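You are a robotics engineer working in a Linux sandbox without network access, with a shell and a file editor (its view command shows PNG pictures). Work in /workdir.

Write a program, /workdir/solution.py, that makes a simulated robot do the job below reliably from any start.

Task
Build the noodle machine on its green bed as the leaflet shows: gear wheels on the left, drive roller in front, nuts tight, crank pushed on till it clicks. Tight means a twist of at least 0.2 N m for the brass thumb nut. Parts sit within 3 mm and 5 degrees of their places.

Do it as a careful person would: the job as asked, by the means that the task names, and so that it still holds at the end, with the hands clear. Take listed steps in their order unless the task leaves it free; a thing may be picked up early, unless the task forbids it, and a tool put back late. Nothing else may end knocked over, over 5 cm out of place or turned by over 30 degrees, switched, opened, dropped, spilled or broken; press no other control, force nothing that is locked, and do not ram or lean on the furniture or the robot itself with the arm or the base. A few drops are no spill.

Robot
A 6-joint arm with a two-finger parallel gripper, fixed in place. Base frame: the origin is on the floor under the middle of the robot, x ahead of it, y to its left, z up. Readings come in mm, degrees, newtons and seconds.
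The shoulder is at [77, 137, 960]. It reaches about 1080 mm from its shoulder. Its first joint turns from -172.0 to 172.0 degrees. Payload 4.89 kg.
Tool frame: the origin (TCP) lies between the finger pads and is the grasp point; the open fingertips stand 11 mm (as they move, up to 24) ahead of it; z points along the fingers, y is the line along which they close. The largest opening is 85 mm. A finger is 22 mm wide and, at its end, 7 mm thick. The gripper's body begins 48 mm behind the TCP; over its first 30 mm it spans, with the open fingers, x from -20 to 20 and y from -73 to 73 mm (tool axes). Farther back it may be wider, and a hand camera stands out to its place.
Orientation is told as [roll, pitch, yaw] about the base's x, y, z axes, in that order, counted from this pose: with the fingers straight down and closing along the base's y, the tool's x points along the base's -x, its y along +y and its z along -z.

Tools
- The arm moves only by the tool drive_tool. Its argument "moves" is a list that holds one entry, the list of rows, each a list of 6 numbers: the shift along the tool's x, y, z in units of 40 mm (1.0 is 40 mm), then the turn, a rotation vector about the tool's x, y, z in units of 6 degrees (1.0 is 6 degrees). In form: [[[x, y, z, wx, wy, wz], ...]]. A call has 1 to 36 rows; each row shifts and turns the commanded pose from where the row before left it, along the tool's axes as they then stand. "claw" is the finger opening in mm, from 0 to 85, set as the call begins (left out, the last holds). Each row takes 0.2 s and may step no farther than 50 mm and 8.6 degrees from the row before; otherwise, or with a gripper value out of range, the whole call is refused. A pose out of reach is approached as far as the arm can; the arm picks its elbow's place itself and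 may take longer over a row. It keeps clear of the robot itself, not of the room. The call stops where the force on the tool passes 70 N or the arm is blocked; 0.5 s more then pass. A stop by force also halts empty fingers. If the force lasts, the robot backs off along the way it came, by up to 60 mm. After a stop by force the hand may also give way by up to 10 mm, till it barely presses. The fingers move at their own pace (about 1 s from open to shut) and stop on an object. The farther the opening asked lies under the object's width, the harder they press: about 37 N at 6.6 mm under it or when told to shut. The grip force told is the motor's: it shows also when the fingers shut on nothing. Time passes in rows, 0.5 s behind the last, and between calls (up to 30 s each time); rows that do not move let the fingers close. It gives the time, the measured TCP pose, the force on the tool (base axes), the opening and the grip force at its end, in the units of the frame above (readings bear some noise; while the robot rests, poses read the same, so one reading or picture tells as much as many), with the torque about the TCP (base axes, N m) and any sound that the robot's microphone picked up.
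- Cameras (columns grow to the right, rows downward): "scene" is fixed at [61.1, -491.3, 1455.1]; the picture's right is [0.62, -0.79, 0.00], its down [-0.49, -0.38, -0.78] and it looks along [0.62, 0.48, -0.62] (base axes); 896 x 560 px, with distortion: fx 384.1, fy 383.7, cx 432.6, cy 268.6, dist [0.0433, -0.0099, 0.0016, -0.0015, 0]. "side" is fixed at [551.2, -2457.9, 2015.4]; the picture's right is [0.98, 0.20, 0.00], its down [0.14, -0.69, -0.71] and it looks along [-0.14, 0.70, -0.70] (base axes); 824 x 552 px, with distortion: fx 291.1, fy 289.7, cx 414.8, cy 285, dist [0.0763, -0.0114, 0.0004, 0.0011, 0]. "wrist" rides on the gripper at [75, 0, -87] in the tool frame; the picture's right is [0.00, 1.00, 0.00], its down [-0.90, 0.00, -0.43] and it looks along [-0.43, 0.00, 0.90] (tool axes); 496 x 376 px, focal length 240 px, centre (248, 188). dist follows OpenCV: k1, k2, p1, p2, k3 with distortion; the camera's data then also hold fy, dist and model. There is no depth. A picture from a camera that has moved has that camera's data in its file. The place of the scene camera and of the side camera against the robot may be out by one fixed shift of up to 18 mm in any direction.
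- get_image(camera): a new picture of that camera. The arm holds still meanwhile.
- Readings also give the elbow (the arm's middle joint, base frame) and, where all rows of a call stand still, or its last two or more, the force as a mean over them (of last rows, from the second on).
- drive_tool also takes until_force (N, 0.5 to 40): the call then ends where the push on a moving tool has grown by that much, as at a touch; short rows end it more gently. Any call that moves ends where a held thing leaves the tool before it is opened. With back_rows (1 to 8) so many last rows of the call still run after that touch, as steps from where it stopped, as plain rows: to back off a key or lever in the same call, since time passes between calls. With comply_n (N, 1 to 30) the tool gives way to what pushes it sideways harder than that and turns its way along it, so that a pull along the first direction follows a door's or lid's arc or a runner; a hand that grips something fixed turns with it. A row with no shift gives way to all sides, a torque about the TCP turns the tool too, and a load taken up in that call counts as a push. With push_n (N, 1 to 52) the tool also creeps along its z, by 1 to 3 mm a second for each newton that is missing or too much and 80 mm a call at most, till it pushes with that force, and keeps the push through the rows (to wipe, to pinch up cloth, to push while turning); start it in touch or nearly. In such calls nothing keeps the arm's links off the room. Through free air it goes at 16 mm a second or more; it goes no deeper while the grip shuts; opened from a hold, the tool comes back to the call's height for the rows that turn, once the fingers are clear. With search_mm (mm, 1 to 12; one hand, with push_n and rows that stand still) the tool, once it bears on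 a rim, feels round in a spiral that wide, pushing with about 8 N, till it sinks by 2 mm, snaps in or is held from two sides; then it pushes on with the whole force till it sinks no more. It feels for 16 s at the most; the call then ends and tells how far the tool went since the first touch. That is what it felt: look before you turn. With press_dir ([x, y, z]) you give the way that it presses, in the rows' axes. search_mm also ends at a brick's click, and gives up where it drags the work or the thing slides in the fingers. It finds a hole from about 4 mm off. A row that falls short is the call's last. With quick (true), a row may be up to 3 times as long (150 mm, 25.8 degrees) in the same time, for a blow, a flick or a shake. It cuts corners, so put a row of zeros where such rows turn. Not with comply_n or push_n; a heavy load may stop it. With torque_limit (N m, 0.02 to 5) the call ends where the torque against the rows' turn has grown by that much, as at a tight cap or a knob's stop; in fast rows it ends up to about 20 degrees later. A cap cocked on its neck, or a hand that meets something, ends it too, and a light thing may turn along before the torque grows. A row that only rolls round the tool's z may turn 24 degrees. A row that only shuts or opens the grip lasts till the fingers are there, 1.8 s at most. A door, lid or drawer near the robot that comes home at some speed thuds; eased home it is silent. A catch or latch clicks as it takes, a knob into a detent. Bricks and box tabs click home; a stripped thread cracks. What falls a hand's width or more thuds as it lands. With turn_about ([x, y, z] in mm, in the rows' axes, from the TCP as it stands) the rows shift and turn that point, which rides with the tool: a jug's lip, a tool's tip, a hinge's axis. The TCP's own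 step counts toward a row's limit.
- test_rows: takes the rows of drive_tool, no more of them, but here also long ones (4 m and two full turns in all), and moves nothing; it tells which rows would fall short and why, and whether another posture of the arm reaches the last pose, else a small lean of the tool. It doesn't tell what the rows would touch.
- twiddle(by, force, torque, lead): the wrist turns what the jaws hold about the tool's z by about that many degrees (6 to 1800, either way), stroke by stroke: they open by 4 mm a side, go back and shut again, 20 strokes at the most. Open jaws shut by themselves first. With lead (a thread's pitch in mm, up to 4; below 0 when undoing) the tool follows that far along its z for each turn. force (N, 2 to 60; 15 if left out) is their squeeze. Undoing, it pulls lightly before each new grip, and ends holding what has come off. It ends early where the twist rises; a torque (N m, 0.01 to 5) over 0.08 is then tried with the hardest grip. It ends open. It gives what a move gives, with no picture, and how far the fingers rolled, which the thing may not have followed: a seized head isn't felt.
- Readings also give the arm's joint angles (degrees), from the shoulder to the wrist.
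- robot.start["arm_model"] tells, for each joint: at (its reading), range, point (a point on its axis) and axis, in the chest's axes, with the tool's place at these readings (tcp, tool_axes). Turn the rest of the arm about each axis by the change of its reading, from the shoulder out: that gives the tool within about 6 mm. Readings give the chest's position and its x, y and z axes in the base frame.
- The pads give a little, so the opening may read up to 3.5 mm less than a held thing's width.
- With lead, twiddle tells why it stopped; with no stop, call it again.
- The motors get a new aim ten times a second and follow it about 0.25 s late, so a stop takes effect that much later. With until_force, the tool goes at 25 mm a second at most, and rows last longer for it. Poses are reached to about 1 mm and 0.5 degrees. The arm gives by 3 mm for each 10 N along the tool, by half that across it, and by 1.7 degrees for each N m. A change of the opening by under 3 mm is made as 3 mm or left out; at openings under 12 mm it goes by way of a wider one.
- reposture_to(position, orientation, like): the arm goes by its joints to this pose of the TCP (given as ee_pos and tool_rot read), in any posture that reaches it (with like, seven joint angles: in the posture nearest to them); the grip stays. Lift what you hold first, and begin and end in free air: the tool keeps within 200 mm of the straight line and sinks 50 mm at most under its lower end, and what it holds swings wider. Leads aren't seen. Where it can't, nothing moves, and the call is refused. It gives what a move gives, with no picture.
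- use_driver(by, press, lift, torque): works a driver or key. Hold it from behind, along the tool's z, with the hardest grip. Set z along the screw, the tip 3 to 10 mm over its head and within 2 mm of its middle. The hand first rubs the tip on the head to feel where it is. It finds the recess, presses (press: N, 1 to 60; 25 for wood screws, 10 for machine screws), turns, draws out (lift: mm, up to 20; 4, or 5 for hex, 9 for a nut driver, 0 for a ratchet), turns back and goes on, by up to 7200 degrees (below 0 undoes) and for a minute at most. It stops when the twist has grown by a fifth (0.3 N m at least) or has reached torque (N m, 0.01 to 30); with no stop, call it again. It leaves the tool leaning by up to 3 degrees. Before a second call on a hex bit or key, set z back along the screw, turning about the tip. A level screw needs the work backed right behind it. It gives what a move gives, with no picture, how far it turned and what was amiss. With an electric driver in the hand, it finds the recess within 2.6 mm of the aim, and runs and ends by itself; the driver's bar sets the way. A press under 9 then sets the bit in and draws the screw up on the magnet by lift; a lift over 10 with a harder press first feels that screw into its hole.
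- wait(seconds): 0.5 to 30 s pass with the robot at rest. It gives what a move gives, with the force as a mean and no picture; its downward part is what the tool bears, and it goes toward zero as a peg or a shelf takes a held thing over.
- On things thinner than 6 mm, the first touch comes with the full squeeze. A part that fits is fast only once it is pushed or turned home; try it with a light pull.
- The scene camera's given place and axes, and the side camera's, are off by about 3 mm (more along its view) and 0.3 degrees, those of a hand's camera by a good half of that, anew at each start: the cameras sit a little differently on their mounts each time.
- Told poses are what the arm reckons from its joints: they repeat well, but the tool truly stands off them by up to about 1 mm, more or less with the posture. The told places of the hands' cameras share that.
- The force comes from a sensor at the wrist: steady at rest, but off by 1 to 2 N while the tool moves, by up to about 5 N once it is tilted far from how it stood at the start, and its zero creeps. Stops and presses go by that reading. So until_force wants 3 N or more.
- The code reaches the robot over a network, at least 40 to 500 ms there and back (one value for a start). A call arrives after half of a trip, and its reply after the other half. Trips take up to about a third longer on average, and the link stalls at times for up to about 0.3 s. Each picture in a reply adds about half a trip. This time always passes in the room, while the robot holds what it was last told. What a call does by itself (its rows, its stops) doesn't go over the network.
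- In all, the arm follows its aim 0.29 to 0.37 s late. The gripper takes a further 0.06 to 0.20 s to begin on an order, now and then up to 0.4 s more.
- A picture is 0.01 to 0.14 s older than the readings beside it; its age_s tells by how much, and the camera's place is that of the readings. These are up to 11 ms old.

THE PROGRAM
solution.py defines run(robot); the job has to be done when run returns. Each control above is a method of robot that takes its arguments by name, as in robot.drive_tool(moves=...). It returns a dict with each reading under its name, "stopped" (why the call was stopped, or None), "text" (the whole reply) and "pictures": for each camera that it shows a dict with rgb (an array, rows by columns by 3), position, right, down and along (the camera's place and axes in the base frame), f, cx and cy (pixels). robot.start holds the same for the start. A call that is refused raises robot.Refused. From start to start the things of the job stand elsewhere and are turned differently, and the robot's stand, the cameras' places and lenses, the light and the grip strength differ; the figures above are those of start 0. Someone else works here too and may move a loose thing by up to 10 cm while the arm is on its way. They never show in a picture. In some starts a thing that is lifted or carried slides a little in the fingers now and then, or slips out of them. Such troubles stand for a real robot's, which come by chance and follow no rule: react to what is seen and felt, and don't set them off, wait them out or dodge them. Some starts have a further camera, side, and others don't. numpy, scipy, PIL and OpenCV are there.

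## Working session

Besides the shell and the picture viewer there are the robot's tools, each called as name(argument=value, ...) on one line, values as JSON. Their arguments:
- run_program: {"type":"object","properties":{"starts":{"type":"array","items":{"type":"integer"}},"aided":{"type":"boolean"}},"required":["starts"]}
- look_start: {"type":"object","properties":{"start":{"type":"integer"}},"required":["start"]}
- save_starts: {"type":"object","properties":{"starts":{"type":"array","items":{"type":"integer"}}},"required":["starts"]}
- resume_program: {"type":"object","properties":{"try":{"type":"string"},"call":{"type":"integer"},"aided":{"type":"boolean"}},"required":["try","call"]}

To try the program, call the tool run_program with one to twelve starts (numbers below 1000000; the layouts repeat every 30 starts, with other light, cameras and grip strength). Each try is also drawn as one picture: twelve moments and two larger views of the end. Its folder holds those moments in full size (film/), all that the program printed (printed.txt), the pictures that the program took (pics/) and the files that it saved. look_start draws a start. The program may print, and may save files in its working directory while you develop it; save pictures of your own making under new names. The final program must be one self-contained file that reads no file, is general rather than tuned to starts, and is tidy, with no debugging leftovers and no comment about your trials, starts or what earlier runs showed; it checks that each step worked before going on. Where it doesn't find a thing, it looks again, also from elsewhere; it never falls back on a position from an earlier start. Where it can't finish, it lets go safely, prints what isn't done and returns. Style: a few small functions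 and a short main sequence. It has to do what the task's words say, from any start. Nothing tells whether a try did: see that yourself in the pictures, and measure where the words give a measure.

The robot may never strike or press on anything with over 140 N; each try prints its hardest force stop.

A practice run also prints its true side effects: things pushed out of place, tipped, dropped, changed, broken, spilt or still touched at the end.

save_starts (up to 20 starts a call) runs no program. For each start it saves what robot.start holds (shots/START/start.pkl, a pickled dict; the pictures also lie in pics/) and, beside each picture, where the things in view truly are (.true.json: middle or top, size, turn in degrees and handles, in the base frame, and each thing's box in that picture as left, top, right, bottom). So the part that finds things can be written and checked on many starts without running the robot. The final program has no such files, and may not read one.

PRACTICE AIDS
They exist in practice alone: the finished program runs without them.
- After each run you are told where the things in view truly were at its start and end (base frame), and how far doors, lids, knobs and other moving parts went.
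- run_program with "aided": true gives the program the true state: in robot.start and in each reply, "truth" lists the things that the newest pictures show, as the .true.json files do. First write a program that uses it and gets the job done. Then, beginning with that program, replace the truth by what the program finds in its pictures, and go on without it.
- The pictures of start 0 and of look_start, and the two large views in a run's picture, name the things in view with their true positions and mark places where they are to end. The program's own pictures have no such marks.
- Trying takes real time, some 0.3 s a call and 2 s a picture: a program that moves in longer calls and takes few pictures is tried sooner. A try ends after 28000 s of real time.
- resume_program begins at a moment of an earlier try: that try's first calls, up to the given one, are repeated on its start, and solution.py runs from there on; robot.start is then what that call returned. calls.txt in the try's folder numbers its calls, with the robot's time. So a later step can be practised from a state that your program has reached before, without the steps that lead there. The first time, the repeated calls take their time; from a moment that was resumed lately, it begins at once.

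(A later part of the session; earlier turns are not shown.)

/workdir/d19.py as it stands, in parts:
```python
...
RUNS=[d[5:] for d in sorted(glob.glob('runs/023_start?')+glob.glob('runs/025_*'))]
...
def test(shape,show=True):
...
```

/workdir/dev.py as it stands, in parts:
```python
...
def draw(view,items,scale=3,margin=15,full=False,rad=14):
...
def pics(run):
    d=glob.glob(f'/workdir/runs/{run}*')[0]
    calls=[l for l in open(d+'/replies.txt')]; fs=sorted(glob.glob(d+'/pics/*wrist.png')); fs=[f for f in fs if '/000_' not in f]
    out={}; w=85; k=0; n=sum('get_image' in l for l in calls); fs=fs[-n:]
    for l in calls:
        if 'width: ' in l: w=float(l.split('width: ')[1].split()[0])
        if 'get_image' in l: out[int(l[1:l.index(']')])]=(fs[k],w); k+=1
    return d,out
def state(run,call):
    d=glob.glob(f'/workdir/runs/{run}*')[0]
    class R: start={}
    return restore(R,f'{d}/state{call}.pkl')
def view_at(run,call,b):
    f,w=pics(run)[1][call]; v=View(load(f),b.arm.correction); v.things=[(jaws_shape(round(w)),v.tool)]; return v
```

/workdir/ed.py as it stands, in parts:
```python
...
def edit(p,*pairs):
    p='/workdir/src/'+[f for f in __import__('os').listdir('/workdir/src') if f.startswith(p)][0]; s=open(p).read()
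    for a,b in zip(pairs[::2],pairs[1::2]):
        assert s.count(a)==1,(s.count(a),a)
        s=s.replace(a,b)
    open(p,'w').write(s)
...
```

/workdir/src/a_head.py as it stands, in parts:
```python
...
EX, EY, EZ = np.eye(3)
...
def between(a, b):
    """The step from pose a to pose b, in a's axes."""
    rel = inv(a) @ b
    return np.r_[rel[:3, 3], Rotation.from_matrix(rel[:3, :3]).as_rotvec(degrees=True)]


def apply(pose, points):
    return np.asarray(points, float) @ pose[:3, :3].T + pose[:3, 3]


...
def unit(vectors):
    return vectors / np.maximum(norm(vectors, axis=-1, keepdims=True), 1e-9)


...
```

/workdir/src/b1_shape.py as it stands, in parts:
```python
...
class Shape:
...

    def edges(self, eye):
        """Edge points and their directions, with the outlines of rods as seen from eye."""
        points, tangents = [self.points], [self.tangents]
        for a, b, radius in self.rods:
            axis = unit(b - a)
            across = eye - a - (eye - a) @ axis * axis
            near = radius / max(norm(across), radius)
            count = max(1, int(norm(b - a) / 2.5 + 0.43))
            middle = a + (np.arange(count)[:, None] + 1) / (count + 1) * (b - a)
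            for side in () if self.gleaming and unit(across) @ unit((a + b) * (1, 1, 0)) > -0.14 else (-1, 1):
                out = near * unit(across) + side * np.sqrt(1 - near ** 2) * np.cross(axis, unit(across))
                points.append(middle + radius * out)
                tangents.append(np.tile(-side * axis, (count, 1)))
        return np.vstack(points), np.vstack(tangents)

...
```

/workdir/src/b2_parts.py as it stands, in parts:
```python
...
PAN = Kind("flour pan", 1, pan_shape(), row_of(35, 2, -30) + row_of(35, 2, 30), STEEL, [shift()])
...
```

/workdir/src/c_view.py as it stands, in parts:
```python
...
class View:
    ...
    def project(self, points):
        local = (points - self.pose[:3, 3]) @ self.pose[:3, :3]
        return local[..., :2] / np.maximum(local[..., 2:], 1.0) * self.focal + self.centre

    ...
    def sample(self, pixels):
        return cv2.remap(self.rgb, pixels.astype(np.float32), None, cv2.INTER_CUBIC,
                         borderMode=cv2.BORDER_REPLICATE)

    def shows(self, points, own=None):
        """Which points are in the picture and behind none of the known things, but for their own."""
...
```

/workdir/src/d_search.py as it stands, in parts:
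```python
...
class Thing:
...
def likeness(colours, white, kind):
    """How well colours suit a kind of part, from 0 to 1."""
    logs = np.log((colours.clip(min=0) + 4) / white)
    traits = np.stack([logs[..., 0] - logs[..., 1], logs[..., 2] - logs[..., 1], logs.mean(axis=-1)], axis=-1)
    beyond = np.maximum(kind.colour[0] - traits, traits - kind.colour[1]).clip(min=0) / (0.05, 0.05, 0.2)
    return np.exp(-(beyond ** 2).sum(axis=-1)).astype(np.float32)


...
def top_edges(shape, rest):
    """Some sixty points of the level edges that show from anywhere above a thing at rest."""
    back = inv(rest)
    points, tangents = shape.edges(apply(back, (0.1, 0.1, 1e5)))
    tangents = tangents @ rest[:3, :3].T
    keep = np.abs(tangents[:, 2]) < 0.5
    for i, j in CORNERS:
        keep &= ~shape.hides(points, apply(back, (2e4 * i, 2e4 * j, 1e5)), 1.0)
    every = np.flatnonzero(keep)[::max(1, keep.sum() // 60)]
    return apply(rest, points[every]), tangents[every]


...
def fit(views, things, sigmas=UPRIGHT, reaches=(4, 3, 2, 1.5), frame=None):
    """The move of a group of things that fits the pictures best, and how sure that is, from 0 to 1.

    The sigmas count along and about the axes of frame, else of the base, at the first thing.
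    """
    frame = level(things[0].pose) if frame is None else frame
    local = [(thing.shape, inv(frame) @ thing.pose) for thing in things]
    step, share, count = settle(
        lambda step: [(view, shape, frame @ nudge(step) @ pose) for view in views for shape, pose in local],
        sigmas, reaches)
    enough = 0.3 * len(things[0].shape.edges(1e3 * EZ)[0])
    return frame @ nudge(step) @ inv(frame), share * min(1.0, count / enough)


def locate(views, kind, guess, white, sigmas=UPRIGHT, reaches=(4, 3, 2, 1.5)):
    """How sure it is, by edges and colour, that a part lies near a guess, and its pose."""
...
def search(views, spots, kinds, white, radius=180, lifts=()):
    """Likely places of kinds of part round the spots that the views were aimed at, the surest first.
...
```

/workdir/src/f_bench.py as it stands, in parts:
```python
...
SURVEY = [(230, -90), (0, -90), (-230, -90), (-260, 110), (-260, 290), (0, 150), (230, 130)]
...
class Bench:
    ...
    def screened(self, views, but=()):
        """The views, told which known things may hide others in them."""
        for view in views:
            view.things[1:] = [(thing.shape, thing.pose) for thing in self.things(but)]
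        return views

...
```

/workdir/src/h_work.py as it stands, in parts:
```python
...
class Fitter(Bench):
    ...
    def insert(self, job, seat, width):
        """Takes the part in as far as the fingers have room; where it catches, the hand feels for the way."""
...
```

```bash
cd /workdir && cat src/g_jobs.py; cat src/z_main.py; cat exp.py
```

```text
# ---------------------------------------------------------------- the leaflet's steps

class Grip:
    """A pose of the tool in a part's frame, with the fingertips depth beyond a point.

    The less usual a grip is, the more it costs. With a tilt, the hand comes in rolled by that
    much more, and the part swings into line as the fingers close.
    """

    def __init__(self, point, width, yaw, lean=0, roll=0, cost=0.0, spare=10, depth=0, tilt=0):
        self.width, self.opening = width, min(width + spare, 85)
        self.tool, self.start = (shift(*point) @ turn(z=yaw) @ turn(x=angle) @ turn(y=-lean) @ DOWN
                                 @ shift(z=depth - fingertip(width)) for angle in (roll, roll + tilt))
        self.cost = cost + abs(lean) / 15 + abs(tilt) / 6


def across(z, width, offsets=(0,), leans=(0,), cost=0.0, spare=10):
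    """Grips across a long part."""
    return [Grip((x, 0, z), width, yaw, lean, cost=cost + abs(x) / 10, spare=spare)
            for x, yaw, lean in itertools.product(offsets, (0, 180), leans)]


def by_wall(side, distance, z, offsets, leans, cost=0.0, slope=0.0, depth=0, tilts=(0,)):
    """Grips on the wall of a vessel that faces a side, and on the wall opposite."""
    return [Grip(apply(turn(z=side + half), (x, -distance, z)), 3, side + half + 90 - 90 * hand, lean, hand * slope,
                 cost + abs(x) / 10, 13, depth, hand * tilt)
            for half, x, hand, lean, tilt in itertools.product((0, 180), offsets, (1, -1), leans, tilts)]


def all_round(axis, width, points):
    """Grips that close along an axis, from every side: for turning a part over."""
    ways = {"x": [(90, 0), (-90, 0)], "y": [(0, 0), (180, 0)], "z": [(0, 90), (0, -90)]}[axis]
    return [Grip(point, width, yaw, lean, roll) for point, (yaw, roll), lean
            in itertools.product(points, ways, range(0, 360, 15))]


def block_pinches(height):
    return all_round("y", 20, [(0, 0, height / 2)]) + all_round("z", height, [(0, 0, height / 2)])


class Job:
    """A part's way into the machine.

    The seats are poses of the part that all count as its place, and it comes to them against
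    the direction out. It is guided from entry before its seat on, and slides freely till stop
    before it. Where the fingers have no room, it may be let go up to fall before its seat.
    """

    def __init__(self, name, kind, seats, grips, entry, fall=0.0, stop=0.0, out=EZ):
        self.name, self.kind, self.seats, self.out = name, kind, seats, out
        self.entry, self.fall, self.stop = entry, fall, stop
        self.grips = sorted(grips, key=lambda grip: grip.cost)

    def before(self, seat, distance):
        return shift(*self.out * distance) @ seat


def post_jobs(kind, z, grips, fall=0.0):
    return [Job(f"{name} {kind.name}", kind, either_way(shift(side * POST_X, 0, z) @ turn(z=90)), grips,
                POST_TOP - z, fall) for name, side in (("left", -1), ("right", 1))]


def roller_job(name, kind, y, z, radius, tilt):
    grips = [grip for depth in (7, 4.5) for grip in across(-depth, 2 * radius, cost=(7 - depth) / 2)]
    return Job(f"{name} {kind.name}", kind, [shift(0, y, z) @ turn(x=tilt)], grips, 11, 1.5)


def comb_job(name, y):
    return Job(f"{name} noodle comb", COMB, either_way(shift(0, y, 44)), across(0.5, 6, spare=8), 11, 18)


def nut_job(name, i, j):
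    seats = [shift(i * POST_X, j * POST_Y, 109) @ turn(z=yaw) for yaw in range(0, 360, 90)]
    return Job(f"{name} thumb nut", NUT, seats, NUT_GRIPS, 14, 8, 8)


def block_grips(height):
    return across(height - 22, 20, (0, -10, 10, -20, 20), (0, -15, 15, -30))


SHAFT = shift(79.5, -18.5, 89)
PAN_GRIPS = by_wall(0, 68, 10.5, (0, -15, 15), (0, -10)) + by_wall(90, 52.5, 7, (0, -15, 15), (0, 15, -15, 30), 1)
BAR_GRIPS = (across(3, 20, (0, -10, 10, -20, 20), (0, -15, 15, -30))
             + [Grip((0, 0, 15 + abs(lean) / 6), 8, yaw, lean, cost=4.5)
                for yaw in (0, 90, 180, 270) for lean in (0, 12, -12)])
HOPPER_GRIPS = (across(26, 55, (0, -25, 25), range(0, 51, 10), spare=14)
                + by_wall(90, 52.3, 34, (0,), range(-45, 46, 9), 2, depth=8)
                + by_wall(0, 23.3, 33, (0, -25, 25), range(0, 41, 10), 2, 21.5, 7.5, (0, 7, 14)))
NUT_GRIPS = [Grip((0, 0, 2.5), 25, yaw) for yaw in range(0, 360, 30)]
CRANK_GRIPS = [Grip((22, 30, -4 * side), 8, side * yaw, lean, 90 - 90 * side, cost=2 * (yaw < 0))
               for side, yaw, lean in itertools.product((1, -1), (90, -90), (0, -15, 15, -30, 30))]
PINCHES = {CHEEK: block_pinches(55), BLOCK: block_pinches(40),
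           BAR: all_round("y", 20, [(0, 0, 7)]) + all_round("z", 14, [(-22, 0, 7), (22, 0, 7)]),
           NUT: all_round("x", 25, [(0, 0, 10)]), COMB: all_round("z", 29, [(0, y, -4) for y in (-2, 2)])}

JOBS = [Job("flour pan", PAN, either_way(shift()), PAN_GRIPS, 7),
        *post_jobs(CHEEK, 0, block_grips(55)),
        roller_job("back", GROOVED, 13.5, 49, 12.5, 0), roller_job("front", GROOVED, -13.5, 49, 12.5, 50),
        comb_job("back", 31), comb_job("front", -31),
        *post_jobs(BLOCK, 55, block_grips(40)),
        roller_job("back", SMOOTH, 18.5, 89, 17.5, 0), roller_job("front", DRIVE, -18.5, 89, 17.5, 45),
        *post_jobs(BAR, 95, BAR_GRIPS, 12),
        nut_job("back left", -1, 1), nut_job("front right", 1, -1),
        nut_job("back right", 1, 1), nut_job("front left", -1, -1),
        Job("dough hopper", HOPPER, either_way(shift(z=109)), HOPPER_GRIPS, 11),
        Job("crank", CRANK, [SHAFT @ turn(x=roll) for roll in (15, 30, 45, 135, 150, 165)], CRANK_GRIPS,
            16, 6, 0, EX)]


import sys, os, pickle, json, time, traceback
np.set_printoptions(suppress=True,precision=2,linewidth=200)
LOG=None; CALLS=[0]; SN=[0]
def debug(*a):
    print(f'[{CALLS[0]}]',*[np.round(x,2) if isinstance(x,(float,np.ndarray,np.floating)) else x for x in a], file=LOG or sys.stdout, flush=True)
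def snap(view,things):
    if LOG is None: return
    im=cv2.resize((255*(view.rgb[:,:,::-1].clip(0,255)/255)**0.75).astype(np.uint8),None,fx=2,fy=2,interpolation=cv2.INTER_CUBIC)
    for t in things:
        p,px,n=view.outline(t.shape,t.pose); o,c=view.find_edges(px,n,1.5)
        for q,oo,cc in zip(px,o,c):
            cv2.circle(im,tuple(int(v) for v in ((q+0.5)*32-8)),12,(0,255,0) if cc>0.4 and abs(oo)<0.8 else (0,0,255),-1,cv2.LINE_AA,4)
    SN[0]+=1; cv2.imwrite(f's{CALLS[0]:03d}_{SN[0]:03d}.jpg',im[::-1,::-1])
class Counted:
    def __init__(self,robot): self.r=robot; self.start=robot.start; self.Refused=robot.Refused
    def __getattr__(self,n):
        f=getattr(self.r,n)
        def g(**k):
            CALLS[0]+=1; r=f(**k)
            with open('replies.txt','a') as o: print(f'[{CALLS[0]}]',n,{a:b for a,b in k.items() if a!='moves'},len(k.get('moves',[[]])[0]),r['text'].replace('\n',' | '),file=o)
            return r
        return g
KINDS={k.name:k for k in KIT+[BED,RACK,LEAFLET]}
def save(b):
    P=lambda t:t and (t.kind.name,t.pose)
    pickle.dump(dict(start={k:v for k,v in b.start.items() if k!='pictures'},arm=(b.arm.correction,b.arm.bias,b.arm.aim),white=b.white,one=[P(t) for t in (b.bed,b.leaflet,b.rack,b.held)],loose=[P(t) for t in b.loose],built=[P(t) for t in b.built],calls=CALLS[0]),open(f'state{CALLS[0]}.pkl','wb'))
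    debug('SAVED')
def restore(robot,f):
    d=pickle.load(open(f,'rb')); now=robot.start; robot.start=d['start']; arm=Arm(robot); b=Fitter(arm); b.start=d['start']
    arm.correction,arm.bias,arm.aim=d['arm']
    if 'ee_pos' in now:
        arm.read(now); assert norm(between(arm.aim,arm.pose))<3,'replay differs'
    else: arm.pose=arm.aim; arm.width=85; arm.joints=arm.kinematics.solve(arm.aim)
    T=lambda p:p and Thing(KINDS[p[0]],p[1])
    b.white=d['white']; b.bed,b.leaflet,b.rack,b.held=map(T,d['one']); b.loose=list(map(T,d['loose'])); b.built=list(map(T,d['built'])); CALLS[0]=d['calls']
    return b
def run(robot):
    global LOG
    LOG=open('log.txt','w'); fresh='arm_model' in robot.start and robot.start.get('t',0)<0.1; robot=Counted(robot); t0=time.time()
    try:
        exec(open('/workdir/exp.py').read(),dict(globals(),robot=robot,fresh=fresh))
    except Exception:
        traceback.print_exc(file=LOG); print(traceback.format_exc()[-300:])
    print('real',round(time.time()-t0))
b=Fitter(Arm(robot)); b.start=robot.start
b.find_bed(); b.calibrate(); b.survey(); save(b)
for job in JOBS:
    debug('=====',job.name); b.complete(job); save(b)
debug('ALL DONE'); print('ALL DONE')
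```

```bash
cd /workdir && cat src/h_work.py
```

```text
# ---------------------------------------------------------------- handling

IN_HAND = (3, 0.6, 3, 2, 4, 1.5)
FREE = (2, 2, 2, 2, 2, 2)
TIGHT, PITCH = 0.35, 1.25


class Fitter(Bench):
    """Takes parts from the table and sets them into the machine."""

    def __init__(self, arm):
        super().__init__(arm)
        self.missed = []

    def fall(self, job, seat, tool, width, but=()):
        """How far above its seat a part has to be let go for the fingers to have room, or None."""
        for height in np.arange(job.stop, job.fall + 0.1, 0.5):
            if all(self.clearance(self.bed.pose @ job.before(seat, height) @ tool, opening, but) > 0.3
                   for opening in (width + 4, width)):
                return height
        return None

    def grip_room(self, thing, grip):
        """The clearance that the hand has on its way to a grip."""
        tool = thing.pose @ grip.start
        if tool[2, 2] > -0.45 or self.arm.kinematics.solve(shift(z=50) @ tool) is None:
            return -100.0
        return min(self.clearance(tool @ shift(z=-back), grip.opening, [thing]) + back / 20 for back in (0, 40))

    def choose(self, job, things):
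        """The part, the grip and the seat that leave the hand the most room, or None."""
        best = np.inf, None
        for grip, thing in itertools.product(job.grips, things):
            cost = grip.cost + 3 * self.missed.count(grip)
            room = self.grip_room(thing, grip) if cost < best[0] else 0
            cost += 1.5 * max(5 - room, 0)
            for seat in job.seats if room > 1 and cost < best[0] else ():
                fall = self.fall(job, seat, grip.tool, grip.width, [thing])
                ends = [self.arm.kinematics.solve(pose) for pose in (
                    thing.pose @ grip.start, self.bed.pose @ shift(z=130 - seat[2, 3] / 2) @ seat @ grip.tool)]
                if fall is not None and ends[1] is not None:
                    twist = max(abs(ends[0][5]), abs(ends[1][5]), 90) - 90
                    snug = 3 - self.clearance(self.bed.pose @ job.before(seat, fall) @ grip.tool, grip.width + 4)
                    total = cost + (fall - job.stop) / 5 + twist / 40 + max(snug, 0) / 2
                    best = min(best, (total, (thing, grip, seat)), key=lambda option: option[0])
        if best[1]: debug("choose", best[0], best[1][1].cost, best[1][1].width, best[1][1].tool[:3, 3], best[1][1].tool[:3, 2])
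        return best[1]

    def sight(self, thing, grip):
        """Looks at a part from close over its grip, to see whether it is still there and just where."""
        tool = thing.pose @ grip.start
        for back in (110, 150, 190):
            if self.clearance(tool @ shift(z=-back), 85) > 16:
                self.travel(tool @ shift(z=-back), claw=85)
                view = self.arm.look()
                break
        else:
            view = self.look_at(thing.pose[:3, 3], 260)
        self.update(view)
        if thing not in self.loose:
            raise Trouble(f"the {thing.kind.name} is not where it was")

    def check_hold(self, view):
        """Measures how the part lies in the fingers, also where it has slid or swung in them."""
        self.screened([view])
        pads, best = view.tool @ shift(z=fingertip(self.arm.width) - 7), (0.0, None)
        for swing, slide in [(0, 0), (0, 6), (10, 0), (-10, 0), (22, 3), (-22, 3)]:
            guess = pads @ shift(z=slide) @ turn(y=swing) @ inv(pads) @ view.tool @ self.held.pose
            move, sure = fit([view], [Thing(self.held.kind, guess)], IN_HAND, (8, 5, 3, 2, 1.5), view.tool)
            best = surest([best, (sure - 0.04 * bool(swing or slide), move @ guess)])
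            if best[0] > 0.5:
                break
        debug("hold", best[0], best[0] and between(np.eye(4), inv(view.tool) @ best[1] @ inv(self.held.pose)), self.arm.width, self.arm.force)
        if best[0] < 0.3:
            raise Trouble(f"the {self.held.kind.name} does not show clearly in the fingers")
        snap(view, [Thing(self.held.kind, best[1])])
        self.held.pose = inv(view.tool) @ best[1]

    def check_machine(self, view):
        """Measures where the machine stands, as seen from this posture of the arm."""
        machine = [self.bed, *self.built]
        self.screened([view])
        if self.held:
            view.things.append((self.held.shape, view.tool @ self.held.pose))
        move, sure = fit([view], machine, (0.6, 0.6, 0.4, 0.01, 0.01, 0.2), (3, 2, 1.5))
        debug("machine", sure, between(self.bed.pose, move @ self.bed.pose))
        for thing in machine if sure > 0.3 else ():
            thing.pose = move @ thing.pose
        snap(view, machine)

    def pick(self, thing, grip):
        """Takes hold of a part and lifts it a little."""
        arm, tool = self.arm, thing.pose @ grip.start
        self.travel(tool @ shift(z=-35), claw=grip.opening)
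        reached = arm.sink(tool, (0, 0), 2.5)
        if reached:
            arm.claw(0)
        debug("gripped", arm.width, arm.force, between(tool, arm.pose))
        if not (reached and max(1, grip.width - 3.5) < arm.width < grip.width + 2):
            self.missed.append(grip)
            self.let_go(grip.opening - 4)
            raise Trouble(f"the fingers did not close on the {thing.kind.name}")
        self.loose.remove(thing)
        self.held = Thing(thing.kind, shift(*between(arm.pose, tool)[:3] * (1, 0, 1)) @ inv(grip.tool))
        arm.grasp = arm.width
        arm.move(shift(z=15) @ tool, 6)
        self.check_hold(arm.look())

    def aim_at(self, job, seat, distance):
        """The pose of the tool that has the held part a distance before a seat."""
        return self.bed.pose @ job.before(seat, distance) @ inv(self.held.pose)

    def bring(self, job, seat):
        """Carries the part to just before where it enters the machine, and sets it there by sight."""
        self.travel(self.aim_at(job, seat, job.entry + 13))
        view = self.arm.look()
        self.check_hold(view)
        self.check_machine(view)
        self.arm.align(self.aim_at(job, seat, job.entry + 3), self.held.pose[2, 3])

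    def insert(self, job, seat, width):
        """Takes the part in as far as the fingers have room; where it catches, the hand feels for the way."""
        arm, way = self.arm, -self.bed.pose[:3, :3] @ job.out
        for _ in range(3):
            self.bring(job, seat)
            fall = self.fall(job, seat, inv(self.held.pose), width)
            debug("fall", fall, between(self.aim_at(job, seat, job.entry + 3), arm.pose))
            if fall is None:
                raise Trouble(f"the {job.kind.name} has slid too far in the fingers")
            depth, slack = (fall, 1.5) if fall > job.stop else (fall - 1.5, 4)
            goal = self.aim_at(job, seat, depth)
            if arm.sink(goal, (8, 4), slack):
                debug("lowered", arm.short_of(goal, way), arm.force, bool(arm.reply["stopped"]))
                return
            arm.press(way, 8, search_mm=3)
            left = arm.short_of(goal, way)
            debug("searched", left, between(goal, arm.pose), arm.reply["stopped"])
            if left < slack or arm.sink(shift(*way * left) @ arm.aim, (8, 4), slack):
                return
            out = -way * (job.entry + 8 - depth - arm.short_of(goal, way))
            arm.move(shift(*out) @ arm.aim, 10)
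        raise Trouble(f"the {job.kind.name} does not go in")

    def let_go(self, width):
        """Opens the fingers a little and draws them back."""
        arm = self.arm
        arm.claw(max(width + 4, 12))
        self.held = None
        arm.move(arm.aim @ shift(z=-40), 12)

    def inspect(self, job, seat):
        """Looks where a part was let go, from a second side if it is not clearly in its seat."""
        views, yaw = [], heading(-self.arm.aim[:3, 0])
        if job.kind is CRANK:
            seat, yaw = SHAFT @ turn(x=-90), heading(self.bed.pose[:3, 1])
        for swing in (0, 70):
            views.append(self.look_at(apply(self.bed.pose @ seat, (0, 0, 0)), 230, yaw + swing))
            self.check_machine(views[-1])
            guesses = [guess for height in np.arange(job.stop, min(job.entry, 14) + 1, 3.5)
                       for guess in around(self.bed.pose @ job.before(seat, height), 4)]
            if job.kind is CRANK:
                guesses = [self.bed.pose @ SHAFT @ shift(x) @ turn(x=roll) for x in (1, 5) for roll in range(0, 360, 6)]
            findings = [locate(self.screened(views), job.kind, guess, self.white, FREE, (5, 3, 2, 1.5))
                        for guess in guesses]
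            sure, pose = surest((sure + 0.08 * (self.misfit(job, pose) < 1), pose) for sure, pose in findings)
            debug("inspect", job.name, sure, self.misfit(job, pose), between(self.bed.pose @ seat, pose))
            snap(views[-1], [Thing(job.kind, pose)])
            if sure > 0.5 and self.misfit(job, pose) < 0.8:
                break
        if sure > 0.36:
            self.loose.append(Thing(job.kind, pose))

    def misfit(self, job, pose):
        """How far a part is from where it slides to by itself; 1 is the most that counts as in place."""
        errors = []
        for seat in job.seats:
            target, axis = self.bed.pose @ job.before(seat, job.stop), job.kind.axis
            angle = norm(between(target, pose)[3:]) if axis is None else np.degrees(norm((target - pose)[:3, axis]))
            errors.append(max(norm(between(target, pose)[:3]) / 3, angle / 4))
        return min(errors)

    def set_in(self, job):
        """Takes a part for a job, sets it into the machine and looks how it lies there."""
        things = [thing for thing in self.loose if thing.kind is job.kind]
        things = [thing for thing in things if self.on_bed(thing.pose)] or things
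        plan = self.choose(job, things)
        if plan:
            self.sight(*plan[:2])
            plan = self.choose(job, plan[:1])
        if not plan:
            return self.turn_over(things[0], job.grips + PINCHES.get(job.kind, []))
        thing, grip, seat = plan
        self.pick(thing, grip)
        self.arm.heard = ""
        self.insert(job, seat, grip.width)
        if job.kind is CRANK and "snap" not in self.arm.heard:
            self.arm.press(-self.bed.pose[:3, 0], 20)
            self.arm.touch(shift(*self.bed.pose[:3, 0] * 1.5) @ self.arm.aim, 30)
        self.let_go(grip.width)
        self.inspect(job, seat)

    def on_bed(self, pose):
        return np.all(np.abs(apply(inv(self.bed.pose), pose[:3, 3])[:2]) < (100, 82))

    def screw_down(self, job, nut):
        """Turns a nut that sits on its post till it is down and the twist has twice risen to tight."""
        arm, seat, height, stops = self.arm, self.bed.pose @ job.seats[0], job.stop, 0
        yaw = turn(z=arm.kinematics.bearing(seat[:3, 3]))
        self.travel(level(seat) @ shift(z=height + 35) @ yaw @ NUT_GRIPS[0].tool, claw=36)
        for _ in range(8):
            arm.align(level(seat) @ shift(z=height + 0.5) @ turn(z=heading(-arm.pose[:3, 0])) @ NUT_GRIPS[0].tool)
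            tight = arm.twiddle(by=900, force=15, torque=TIGHT, lead=PITCH)
            view = self.screened([arm.look()], [nut])
            sure, nut.pose = surest(locate(view, NUT, shift(z=z) @ seat, self.white, (0.5, 0.5, 2, 0.01, 0.01, 0.01))
                                    for z in (0, 3, 6, 9))
            height = max(0, nut.pose[2, 3] - seat[2, 3])
            debug("nut", height, sure)
            stops = stops + 1 if tight else 0
            if stops > 1 and height < 3.5 or sure < 0.25:
                break
        arm.move(shift(z=40) @ arm.aim, 12)
        if stops < 2 or height > 3.5:
            self.loose.remove(nut)
            raise Trouble(f"the {job.name} does not screw down")

    def push_home(self):
        """Pushes on the crank's hub with the shut fingers till it clicks."""
        arm, way = self.arm, -self.bed.pose[:3, 0]
        tool = self.bed.pose @ SHAFT @ shift(26 + 11, 0, -6) @ turn(z=180) @ DOWN @ shift(z=-fingertip(0))
        self.travel(shift(*-way * 25) @ tool, claw=0)
        arm.touch(shift(*way * 3) @ tool, 8)
        for force in (20, 35, 50):
            if "snap" not in arm.heard:
                arm.press(way, force)
        debug("pushed", arm.heard, arm.short_of(tool, way))
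        arm.move(shift(*-way * 25) @ tool, 10)
        if "snap" not in arm.heard:
            raise Trouble("the crank does not click")

    def free_place(self, kind, rests, tool, width, but=()):
        """The first place at which a part that is held in some way can be left, in the first of the rests that fits."""
        for rest in rests:
            if kind is COMB or (rest @ tool)[2, 2] < -0.45:
                for place in self.free_places(kind, rest):
                    if (place @ tool)[2, 2] < -0.45 and all(
                            self.clearance(place @ tool @ shift(z=-back), width, but) > 2 + back / 8 for back in (0, 40)):
                        return place
        return None

    def put_down(self, rests):
        """Sets the held part down gently, out of the way."""
        arm, kind = self.arm, self.held.kind
        place = self.free_place(kind, rests, inv(self.held.pose), arm.width + 8)
        if place is None:
            raise Trouble(f"there is no place to put the {kind.name} down")
        self.travel(shift(z=30) @ place @ inv(self.held.pose))
        with contextlib.suppress(Trouble):
            self.check_hold(arm.look())
        tool = place @ inv(self.held.pose)
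        arm.align(shift(z=25) @ tool)
        arm.touch(shift(z=-3) @ tool, 4, (0, 12))
        debug("put down", place[:3, 3], place[:3, 2], between(tool, arm.pose))
        self.let_go(arm.width + 4)

    def turn_over(self, thing, grips):
        """Takes a part that offers no grip for its job, and puts it down nearer to upright, where it has room."""
        kind, free = thing.kind, [(min(self.grip_room(thing, grip), 4) - 3 * self.missed.count(grip), grip) for grip in grips]
        for rest in (half for rest in kind.rests for half in either_way(rest)):
            options = [(room - 6 * max((thing.pose @ grip.start)[2, 2], (rest @ grip.tool)[2, 2]), grip)
                       for room, grip in free if room > 1]
            for _, grip in sorted(options, key=lambda option: -option[0]):
                if self.free_place(kind, [rest], grip.tool, grip.width + 8, [thing]) is not None:
                    self.sight(thing, grip)
                    self.pick(thing, grip)
                    return self.put_down([rest])
        self.loose.remove(thing)
        self.last_seen[kind] = thing.pose[:3, 3]
        raise Trouble(f"there is no free grip on the {kind.name}")

    def recover(self, job):
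        """Empties the hand and finds out where the parts lie now: near the hand, else on the whole table."""
        if self.arm.grasp:
            self.put_down([half for rest in self.held.kind.rests for half in either_way(rest)])
        self.held, spot = None, self.last_seen.pop(job.kind, self.arm.pose[:3, 3])
        if job.kind in self.missing() and self.on_bed(shift(*spot)):
            self.inspect(job, job.seats[0])
        if not self.placed(job):
            self.look_round(spot)
        for distance, lifts in ((370, (0,)), (300, (0, 16))):
            if job.kind in self.missing():
                self.survey(distance, lifts)
        if job.kind in self.missing():
            raise Trouble(f"a {job.kind.name} is not to be found")

    def complete(self, job):
        """Does a step of the leaflet, again if need be, till its part is seen in place."""
        self.missed, reason = [], "it does not stay in its place"
        for attempt in range(8):
            try:
                if attempt or job.kind in self.missing():
                    self.recover(job)
                if not self.placed(job):
                    self.set_in(job)
                for thing in self.placed(job)[:1]:
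                    if job.kind is NUT:
                        self.screw_down(job, thing)
                    if job.kind is CRANK and "snap" not in self.arm.heard:
                        self.push_home()
                    self.loose.remove(thing)
                    self.built.append(thing)
                    return
            except Trouble as trouble:
                debug("TROUBLE", job.name, trouble, self.arm.pose[:3, 3], self.arm.width)
                reason = trouble
        raise Trouble(reason)

    def placed(self, job):
        return [thing for thing in self.loose if thing.kind is job.kind and self.misfit(job, thing.pose) < 1]
```

```bash
cd /workdir && cat d21.py; cat dev.py; cat ed.py; cat plan.py; cat st.sh; ls; ls runs | tail -30
```

```text
from d19 import *
class Pan(Shape):
    lim=8
    def edges(self,eye):
        s=copy.copy(self); s.rods=[r for r in self.rods if not(-self.lim<np.degrees(np.arctan2((eye-(m:=(r[0]+r[1])/2))@unit(m*(1,1,0)),eye[2]-20))<self.hi)]
        return Shape.edges(s,eye) if s.rods else Shape.edges(self,eye)
def pan(r=1.25,x=52.7,y=68.2,h=20.7,lim=8,hi=90):
    shape = Pan(gleaming=True); shape.lim,shape.hi=lim,hi
    shape.box(span(52), span(67.6), (0, 2), edges=False)
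    for side in (-1, 1):
        shape.box(span(0.6, side*x), span(68), (0, 20), edges=False)
        shape.box(span(52), span(0.6, side*y), (0, 20), edges=False)
        shape.rod((side*x, -60, h), (side*x, 60, h), r, rims=())
        shape.rod((-45, side*y, h), (45, side*y, h), r, rims=())
    return shape
if __name__=='__main__':
    test(pan())
    for k in (dict(hi=9),dict(lim=0,hi=0),dict(r=1.1),dict(r=1.4)): print(k); test(pan(**k),False)
import glob,os,pickle,json,sys,time
for _f in sorted(glob.glob('/workdir/src/*.py')): exec(compile(open(_f).read(),_f,'exec'))
from geo import load
from rect import pad
def draw(view,items,scale=3,margin=15,full=False,rad=14):
    im=cv2.resize((255*(view.rgb[:,:,::-1].clip(0,255)/255)**0.75).astype(np.uint8),None,fx=scale,fy=scale,interpolation=cv2.INTER_CUBIC)
    allp=[]
    for shape,pose in items:
        p,px,n=view.outline(shape,pose); o,c=view.find_edges(px,n,1.5); allp.append(px)
        for q,oo,cc in zip(px,o,c):
            cv2.circle(im,tuple(int(v) for v in ((q+0.5)*scale*16-8)),rad,(0,255,0) if cc>0.4 and abs(oo)<0.8 else (0,0,255),-1,cv2.LINE_AA,4)
    if not full and sum(map(len,allp)):
        a=np.vstack(allp); lo=np.maximum(a.min(0)-margin,0)*scale; hi=(a.max(0)+margin)*scale
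        im=im[int(lo[1]):int(hi[1]),int(lo[0]):int(hi[0])]
    return np.ascontiguousarray(im[::-1,::-1])
def truth(s):
    T={}
    for c in ['scene','wrist','side']:
        try: t=json.load(open(f'/workdir/shots/{s%30}/pics/000_{c}.true.json'))
        except: continue
        for x in t['things']: T[(x['name'],tuple(x['centre']))]=x
    return list(T.values())
np.set_printoptions(suppress=True,precision=2,linewidth=160)

def pics(run):
    d=glob.glob(f'/workdir/runs/{run}*')[0]
    calls=[l for l in open(d+'/replies.txt')]; fs=sorted(glob.glob(d+'/pics/*wrist.png')); fs=[f for f in fs if '/000_' not in f]
    out={}; w=85; k=0; n=sum('get_image' in l for l in calls); fs=fs[-n:]
    for l in calls:
        if 'width: ' in l: w=float(l.split('width: ')[1].split()[0])
        if 'get_image' in l: out[int(l[1:l.index(']')])]=(fs[k],w); k+=1
    return d,out
def state(run,call):
    d=glob.glob(f'/workdir/runs/{run}*')[0]
    class R: start={}
    return restore(R,f'{d}/state{call}.pkl')
def view_at(run,call,b):
    f,w=pics(run)[1][call]; v=View(load(f),b.arm.correction); v.things=[(jaws_shape(round(w)),v.tool)]; return v
import re
def edit(p,*pairs):
    p='/workdir/src/'+[f for f in __import__('os').listdir('/workdir/src') if f.startswith(p)][0]; s=open(p).read()
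    for a,b in zip(pairs[::2],pairs[1::2]):
        assert s.count(a)==1,(s.count(a),a)
        s=s.replace(a,b)
    open(p,'w').write(s)
def func(p,name,new):
    """replace a def (any indent) by new text"""
    p='/workdir/src/'+[f for f in __import__('os').listdir('/workdir/src') if f.startswith(p)][0]; L=open(p).read().split('\n')
    i=[k for k,l in enumerate(L) if re.match(rf'\s*(def|class) {name}[(:]',l)]; assert len(i)==1,(name,i); i=i[0]
    ind=len(L[i])-len(L[i].lstrip()); j=i+1
    while j<len(L) and (not L[j].strip() or len(L[j])-len(L[j].lstrip())>ind): j+=1
    while not L[j-1].strip(): j-=1
    if new.strip(): L[i:j]=new.strip('\n').split('\n')
    else: del L[i:j+(1 if ind else 2)]
    open(p,'w').write('\n'.join(L))
from dev import *
def first(s):
    d=[d for d in glob.glob(f'runs/02[34]_start{s}')+glob.glob(f'runs/012_start{s}')][0]; c=min(int(f.split('state')[1][:-4]) for f in glob.glob(d+'/state*'))
    return state(d[5:],c)
if __name__=='__main__':
  debug=lambda *a:None
  import dev; dev.debug=debug
  for s in map(int,sys.argv[1:]):
    b=first(s); out=[]; t0=time.time()
    for job in JOBS:
        things=[t for t in b.loose if t.kind is job.kind]
        try:
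            t,g,seat=b.choose(job,things); tool=t.pose@g.start
            room=min(b.clearance(tool@shift(z=-k),g.opening,[t])+k/20 for k in (0,40))
            if room<4.5 or g.cost>1.9: out.append(f'{job.name}: room {room:.1f} cost {g.cost:.1f} w{g.width}')
        except TypeError as e: out.append(f'{job.name}: NONE'); t,seat=things[0],job.seats[0]
        b.loose.remove(t); t.pose=b.bed.pose@seat; b.built.append(t)
    print(s,round(time.time()-t0),out,flush=True)
#!/bin/bash
# summary of runs
for d in /workdir/runs/$1_*; do echo "## $(basename $d) jobs=$(grep -c ===== $d/log.txt) $(tail -1 $d/log.txt | cut -c1-140)"; grep -a 'TROUBLE\|searched\|pushed\|NOTE' $d/log.txt | cut -c1-170; done
__pycache__
build.sh
d1.py
d10.py
d11.py
d12.py
d13.py
d14.py
d15.py
d16.py
d17.py
d18.py
d19.py
d2.py
d20.py
d21.py
d3.py
d4.py
d5.py
d6.py
d7.py
d8.py
d9.py
dev.py
dimfit.py
ed.py
exp.py
exp_full.py
geo.py
m.py
mosaic.py
mv.py
o1.txt
o2.txt
pics
plan.py
rect.py
runs
shots
solution.py
src
src_v1
st.sh
start0
v
021_start0
022_start0
023_start1
023_start2
023_start3
023_start4
023_start5
023_start6
024_start10
024_start11
024_start12
024_start13
024_start14
024_start15
024_start16
024_start17
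024_start18
024_start7
024_start8
024_start9
025_start19
025_start20
025_start21
025_start22
025_start23
025_start24
025_start25
025_start31
025_start33
025_start34
```

```bash
cd /workdir && cat d19.py; cat build.sh; cat m.py
```

```text
from plan import *
import dev,re
def data(run):
    d=glob.glob(f'runs/{run}')[0]; log=open(d+'/log.txt',errors='ignore').read().split('===== left side')[0]
    c=lambda w:[int(x) for x in re.findall(rf'\[(\d+)\] +{w}',log)]
    b=state(run,24); cs=min(x for x in c('choose') if x>24); V=lambda k:view_at(run,k,b)
    g=PAN_GRIPS
    return b,V(cs),[V(k) for k in c('hold')[:2]],[V(k) for k in c('inspect')[:2]]
RUNS=[d[5:] for d in sorted(glob.glob('runs/023_start?')+glob.glob('runs/025_*'))]
D={r:data(r) for r in RUNS}
def test(shape,show=True):
    K=Kind('p',1,shape,PAN.spots,STEEL,[]); R=[]
    for r,(b,vs,vh,vi) in D.items():
        pan=[t for t in b.loose if t.kind is PAN][0]; b.screened([vs],[pan]); b.screened(vh+vi,[pan])
        F=[locate([vs],K,g,b.white,(3,3,.3,.01,.01,3),(3,2,1.5)) for g in around(pan.pose,2)]; s,p=surest(F); spread=np.ptp([f[1][:2,3] for f in F],axis=0).max()
        t0=vh[0].tool@shift(z=15); held=inv(t0)@p; row=[s,spread]
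        for v in vh:
            m,s=fit([v],[Thing(K,v.tool@held)],IN_HAND,(8,5,3,2,1.5),v.tool); e=between(np.eye(4),inv(v.tool)@m@v.tool); row+=[s,e[0],e[2],e[4]]
        F=[locate(vi,K,g,b.white,(2,2,.5,.5,.5,2),(5,3,2,1.5)) for g in around(b.bed.pose,3)]; s,p=surest(F); row+=[s,np.ptp([f[1][:2,3] for f in F],axis=0).max(),*between(b.bed.pose,p)[[0,1,2,5]]]
        R.append(row)
        if show: print(r[9:].rjust(2),' '.join(f'{x:5.2f}' for x in row))
    R=np.array(R)[[k for k,r in enumerate(D) if not r.endswith('22')]]; print('mn',' '.join(f'{x:5.2f}' for x in R.mean(0))); print('sd',' '.join(f'{x:5.2f}' for x in R.std(0)))
if __name__=='__main__': test(PAN.shape)
#!/bin/bash
cd /workdir; cat src/*.py > solution.py; python3 -c "import solution"
import sys,glob,cv2,numpy as np
# m.py run cols scale patterns...
run,cols,scale=sys.argv[1],int(sys.argv[2]),float(sys.argv[3]); t=[]
for p in sys.argv[4:]:
    crop=None
    if '@' in p: p,c=p.split('@'); crop=list(map(int,c.split(',')))
    for f in sorted(glob.glob(f'/workdir/runs/{run}*/{p}')):
        i=cv2.imread(f)
        if 'wrist' in f: i=cv2.resize((255*(i[::-1,::-1]/255.)**0.75).astype(np.uint8),None,fx=2,fy=2,interpolation=cv2.INTER_CUBIC)
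        if crop: i=i[crop[1]:crop[3],crop[0]:crop[2]]
        i=cv2.resize(i,None,fx=scale,fy=scale,interpolation=cv2.INTER_AREA if scale<1 else cv2.INTER_CUBIC)
        cv2.putText(i,f.split('/')[-1],(5,18),0,0.55,(0,255,255),1); t.append(i)
H=max(i.shape[0] for i in t);W=max(i.shape[1] for i in t)
t=[np.pad(i,((0,H-i.shape[0]),(0,W-i.shape[1]),(0,0))) for i in t]
while len(t)%cols: t.append(t[0]*0)
cv2.imwrite('/workdir/v/a.png',np.vstack([np.hstack(t[k:k+cols]) for k in range(0,len(t),cols)]))
```

```bash
cd /workdir && cat > /tmp/e1.py <<'EOF'
import sys; sys.path.insert(0,'/workdir')
from ed import *
edit('b1','''    def edges(self, eye):
        """Edge points and their directions, with the outlines of rods as seen from eye."""''','''    def edges(self, eye, every=False):
        """Edge points and their directions, with the outlines of rods as seen from eye; every: dull ones too."""''',
'''            for side in () if self.gleaming and unit(across) @ unit((a + b) * (1, 1, 0)) > -0.14 else (-1, 1):''',
'''            dull = self.gleaming and unit(across) @ unit((a + b) * (1, 1, 0)) > -0.14
            for side in (-1, 1) if every or not dull else ():''')
edit('d_','shape.edges(apply(back, (0.1, 0.1, 1e5)))','shape.edges(apply(back, (0.1, 0.1, 1e5)), every=True)',
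 'things[0].shape.edges(1e3 * EZ)[0]','things[0].shape.edges(1e3 * EZ, every=True)[0]')
EOF
python3 /tmp/e1.py && cat > d22.py <<'EOF'
from d19 import *
test(PAN.shape)
# survey re-test
import dev
for r in RUNS:
    b=state(r,24); d,P=pics(r); calls=sorted(k for k in P if k<=24)[-7:]
    views=[view_at(r,k,b) for k in calls]; pan=[t for t in b.loose if t.kind is PAN][0]
    b.loose.remove(pan); others=b.loose; b.loose=[]
    spots=[apply(b.bed.pose,(x,y,0)) for x,y in SURVEY]
    F=search(b.screened(views),spots,[PAN],b.white)
    print(r,[(round(s,2),between(pan.pose,p)[[0,1,5]].round(1).tolist()) for s,p,k in F[:3]])
EOF
python3 d22.py
```

```text
 1  0.95  0.04  0.15  0.20  0.23 -0.03  0.16  0.37  0.42  0.20  0.99  0.10 -0.41 -0.23 -0.24  0.20
 2  0.76  0.04  0.12  0.59 -0.07  0.41  0.12  0.67  0.10  0.49  0.98  0.01  1.19  0.75  0.39 -0.39
 3  0.85  0.66  0.19  0.07  0.57  0.17  0.16 -0.12  0.56  0.68  0.98  0.21 -0.66  1.15 -0.24  0.44
 4  0.98  0.04  0.11  0.13  0.23  0.11  0.12  0.19  0.40  0.29  0.98  0.02  0.52  0.20 -0.17 -0.02
 5  0.88  0.43  0.06  0.46 -0.50 -0.27  0.06  0.59 -0.32  0.07  0.99  0.02  1.91  0.51  0.13 -0.36
 6  0.99  1.99  0.12 -0.25  0.52  0.32  0.11  0.41  0.41  0.30  0.98  0.19 -1.83 -1.27 -0.06 -0.07
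19  0.83  4.10  0.18  0.40  0.02  0.14  0.20  0.39  0.13  0.35  0.93  0.33 -0.77  0.33  0.31 -0.59
20  0.99  0.03  0.13 -0.38  0.16 -0.05  0.08 -0.21  0.16  0.37  0.98  0.03 -0.80  1.34 -0.15  0.23
21  0.98  0.05  0.18  0.58  0.18  0.13  0.17  0.51  0.10  0.59  0.98  0.18 -1.10  0.45 -0.25  0.43
22  0.67  0.06  0.16  0.25  0.56 -0.12  0.02  0.00  0.19  0.17  0.99  0.04 -0.24  1.51 -0.27 -0.41
23  0.78  1.00  0.25  0.28  0.11  0.54  0.21 -0.06 -0.02  1.01  0.95  0.58  0.05  0.66  0.27  0.12
24  0.97  0.04  0.16  0.10  0.38  0.31  0.17  0.10  0.60  0.39  0.99  0.05  0.92  1.21 -0.26 -0.45
25  0.96  3.52  0.17  0.12  0.37  0.42  0.14 -0.05  0.39  0.73  0.99  0.03  0.17  0.30 -0.17  0.20
31  0.90  0.12  0.17  0.34 -0.23  0.24  0.18  0.59  0.15  0.18  0.55  8.38 -2.79  5.98  0.11 -1.54
33  0.96  0.47  0.18  0.36  0.59  0.55  0.16  0.21  0.71  0.79  0.98  3.72 -2.38  0.50 -0.19 -0.46
34  0.97  0.09  0.41  1.18  0.68  1.15  0.28  0.15 -0.07  0.61  0.98  0.05  1.32  0.93 -0.02 -0.20
mn  0.92  0.84  0.17  0.28  0.22  0.28  0.15  0.25  0.25  0.47  0.95  0.93 -0.31  0.85 -0.04 -0.17
sd  0.07  1.28  0.08  0.36  0.31  0.32  0.05  0.27  0.27  0.25  0.11  2.19  1.33  1.50  0.21  0.49
023_start1 [(np.float64(0.82), [0.3, 0.5, -0.2]), (np.float64(0.55), [-14.1, 0.5, -0.0]), (np.float64(0.23), [-372.4, -260.9, -11.4])]
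023_start2 [(np.float64(0.9), [0.2, 0.2, 0.1]), (np.float64(0.9), [0.2, 0.2, 0.1]), (np.float64(0.57), [-105.7, -9.4, -0.1])]
023_start3 [(np.float64(0.96), [-0.1, -0.2, 0.0]), (np.float64(0.58), [14.9, -0.2, -0.1]), (np.float64(0.43), [-13.3, -15.7, -90.0])]
023_start4 [(np.float64(0.91), [-0.6, 0.1, 0.1]), (np.float64(0.56), [-15.2, 0.1, -0.2]), (np.float64(0.34), [-23.8, 0.0, 0.1])]
023_start5 [(np.float64(0.88), [1.9, 1.2, 0.1]), (np.float64(0.88), [1.9, 1.2, 0.1]), (np.float64(0.57), [17.3, 1.2, -0.0])]
023_start6 [(np.float64(0.91), [-0.4, 0.8, -0.2]), (np.float64(0.61), [-0.0, 15.1, 0.0]), (np.float64(0.6), [-0.3, -20.1, -0.4])]
025_start19 [(np.float64(0.8), [-2.6, -0.2, 0.1]), (np.float64(0.63), [12.6, -0.1, 0.2]), (np.float64(0.4), [-2.8, 16.0, 0.1])]
025_start20 [(np.float64(0.73), [-2.5, 0.4, -0.0]), (np.float64(0.44), [12.4, 0.8, 0.4]), (np.float64(0.37), [16.7, 0.9, 1.2])]
025_start21 [(np.float64(0.59), [0.9, 0.3, 0.2]), (np.float64(0.59), [0.9, 0.3, 0.2]), (np.float64(0.43), [14.2, -0.3, 0.4])]
025_start22 [(np.float64(0.51), [0.0, -0.4, 0.4]), (np.float64(0.37), [15.6, -15.8, -89.7]), (np.float64(0.36), [8.7, -0.4, 0.5])]
025_start23 [(np.float64(0.93), [0.2, -0.1, -0.1]), (np.float64(0.53), [12.9, -0.0, 0.1]), (np.float64(0.38), [21.1, 0.1, -179.5])]
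025_start24 [(np.float64(0.9), [-0.0, -0.3, -0.0]), (np.float64(0.57), [0.1, 15.1, -0.1]), (np.float64(0.53), [15.6, -7.5, -89.9])]
025_start25 [(np.float64(0.87), [0.4, -0.5, 0.1]), (np.float64(0.57), [13.1, -0.4, 0.1]), (np.float64(0.36), [22.9, -0.1, 1.0])]
025_start31 [(np.float64(0.86), [0.2, 0.5, -0.1]), (np.float64(0.53), [-14.4, 0.5, 0.1]), (np.float64(0.24), [-372.4, -260.8, -11.4])]
025_start33 [(np.float64(0.93), [-0.0, -0.4, 0.1]), (np.float64(0.6), [15.6, -0.3, 0.1]), (np.float64(0.41), [-13.1, -15.3, -90.4])]
025_start34 [(np.float64(0.93), [-0.3, -0.1, 0.0]), (np.float64(0.58), [-15.3, -0.1, -0.1]), (np.float64(0.36), [-23.4, -0.2, 0.0])]
```

```bash
cd /workdir && cat > d23.py <<'EOF'
from plan import *
T=[]
for r in ['025_start22','025_start21']:
    b=state(r,24); d,P=pics(r); calls=sorted(k for k in P if k<=24)[-7:]
    views=[view_at(r,k,b) for k in calls]; pan=[t for t in b.loose if t.kind is PAN][0]
    b.screened(views,[pan])
    vs=[v for v in views if v.shows(apply(pan.pose,PAN.spots)).mean()>0.3]
    vs=sorted(vs,key=lambda v:norm(v.pose[:3,3]-pan.pose[:3,3]))[:4]
    s,p=locate(views,PAN,pan.pose,b.white); print(s,fit(vs,[Thing(PAN,p)])[1],b.white)
    for v in vs:
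        sp=apply(p,PAN.spots); c=v.sample(v.project(sp)[None])[0]; print(c.mean(0),likeness(c,b.white,PAN).mean(),fit([v],[Thing(PAN,p)])[1])
        T.append(draw(v,[(PAN.shape,p)],scale=3,margin=25))
H=max(i.shape[0] for i in T);W=max(i.shape[1] for i in T)
T=[np.pad(i,((0,H-i.shape[0]),(0,W-i.shape[1]),(0,0))) for i in T]
while len(T)%4: T.append(T[0]*0)
cv2.imwrite('v/a.png',np.vstack([np.hstack(T[k:k+4]) for k in range(0,len(T),4)]))
EOF
python3 d23.py
```

```text
0.5700804172022599 0.5785518321373861 [147.8  160.74 167.92]
[226.53 246.16 246.96] 1.0 0.6552702360564754
[218.26 234.89 237.23] 1.0 0.6451982424511173
[199.82 215.66 223.4 ] 1.0 0.6651237988643509
[190.32 207.84 214.49] 0.9658813 0.03538055271501579
0.5722680392582251 0.5419571916502408 [147.62 151.27 146.51]
[251.98 248.94 247.47] 1.0 0.49570003825993764
[226.04 225.32 222.3 ] 1.0 0.6868530455269392
[234.42 236.2  232.98] 1.0 0.6308073305657932
[237.05 236.78 233.03] 1.0 0.4939839793812661
```

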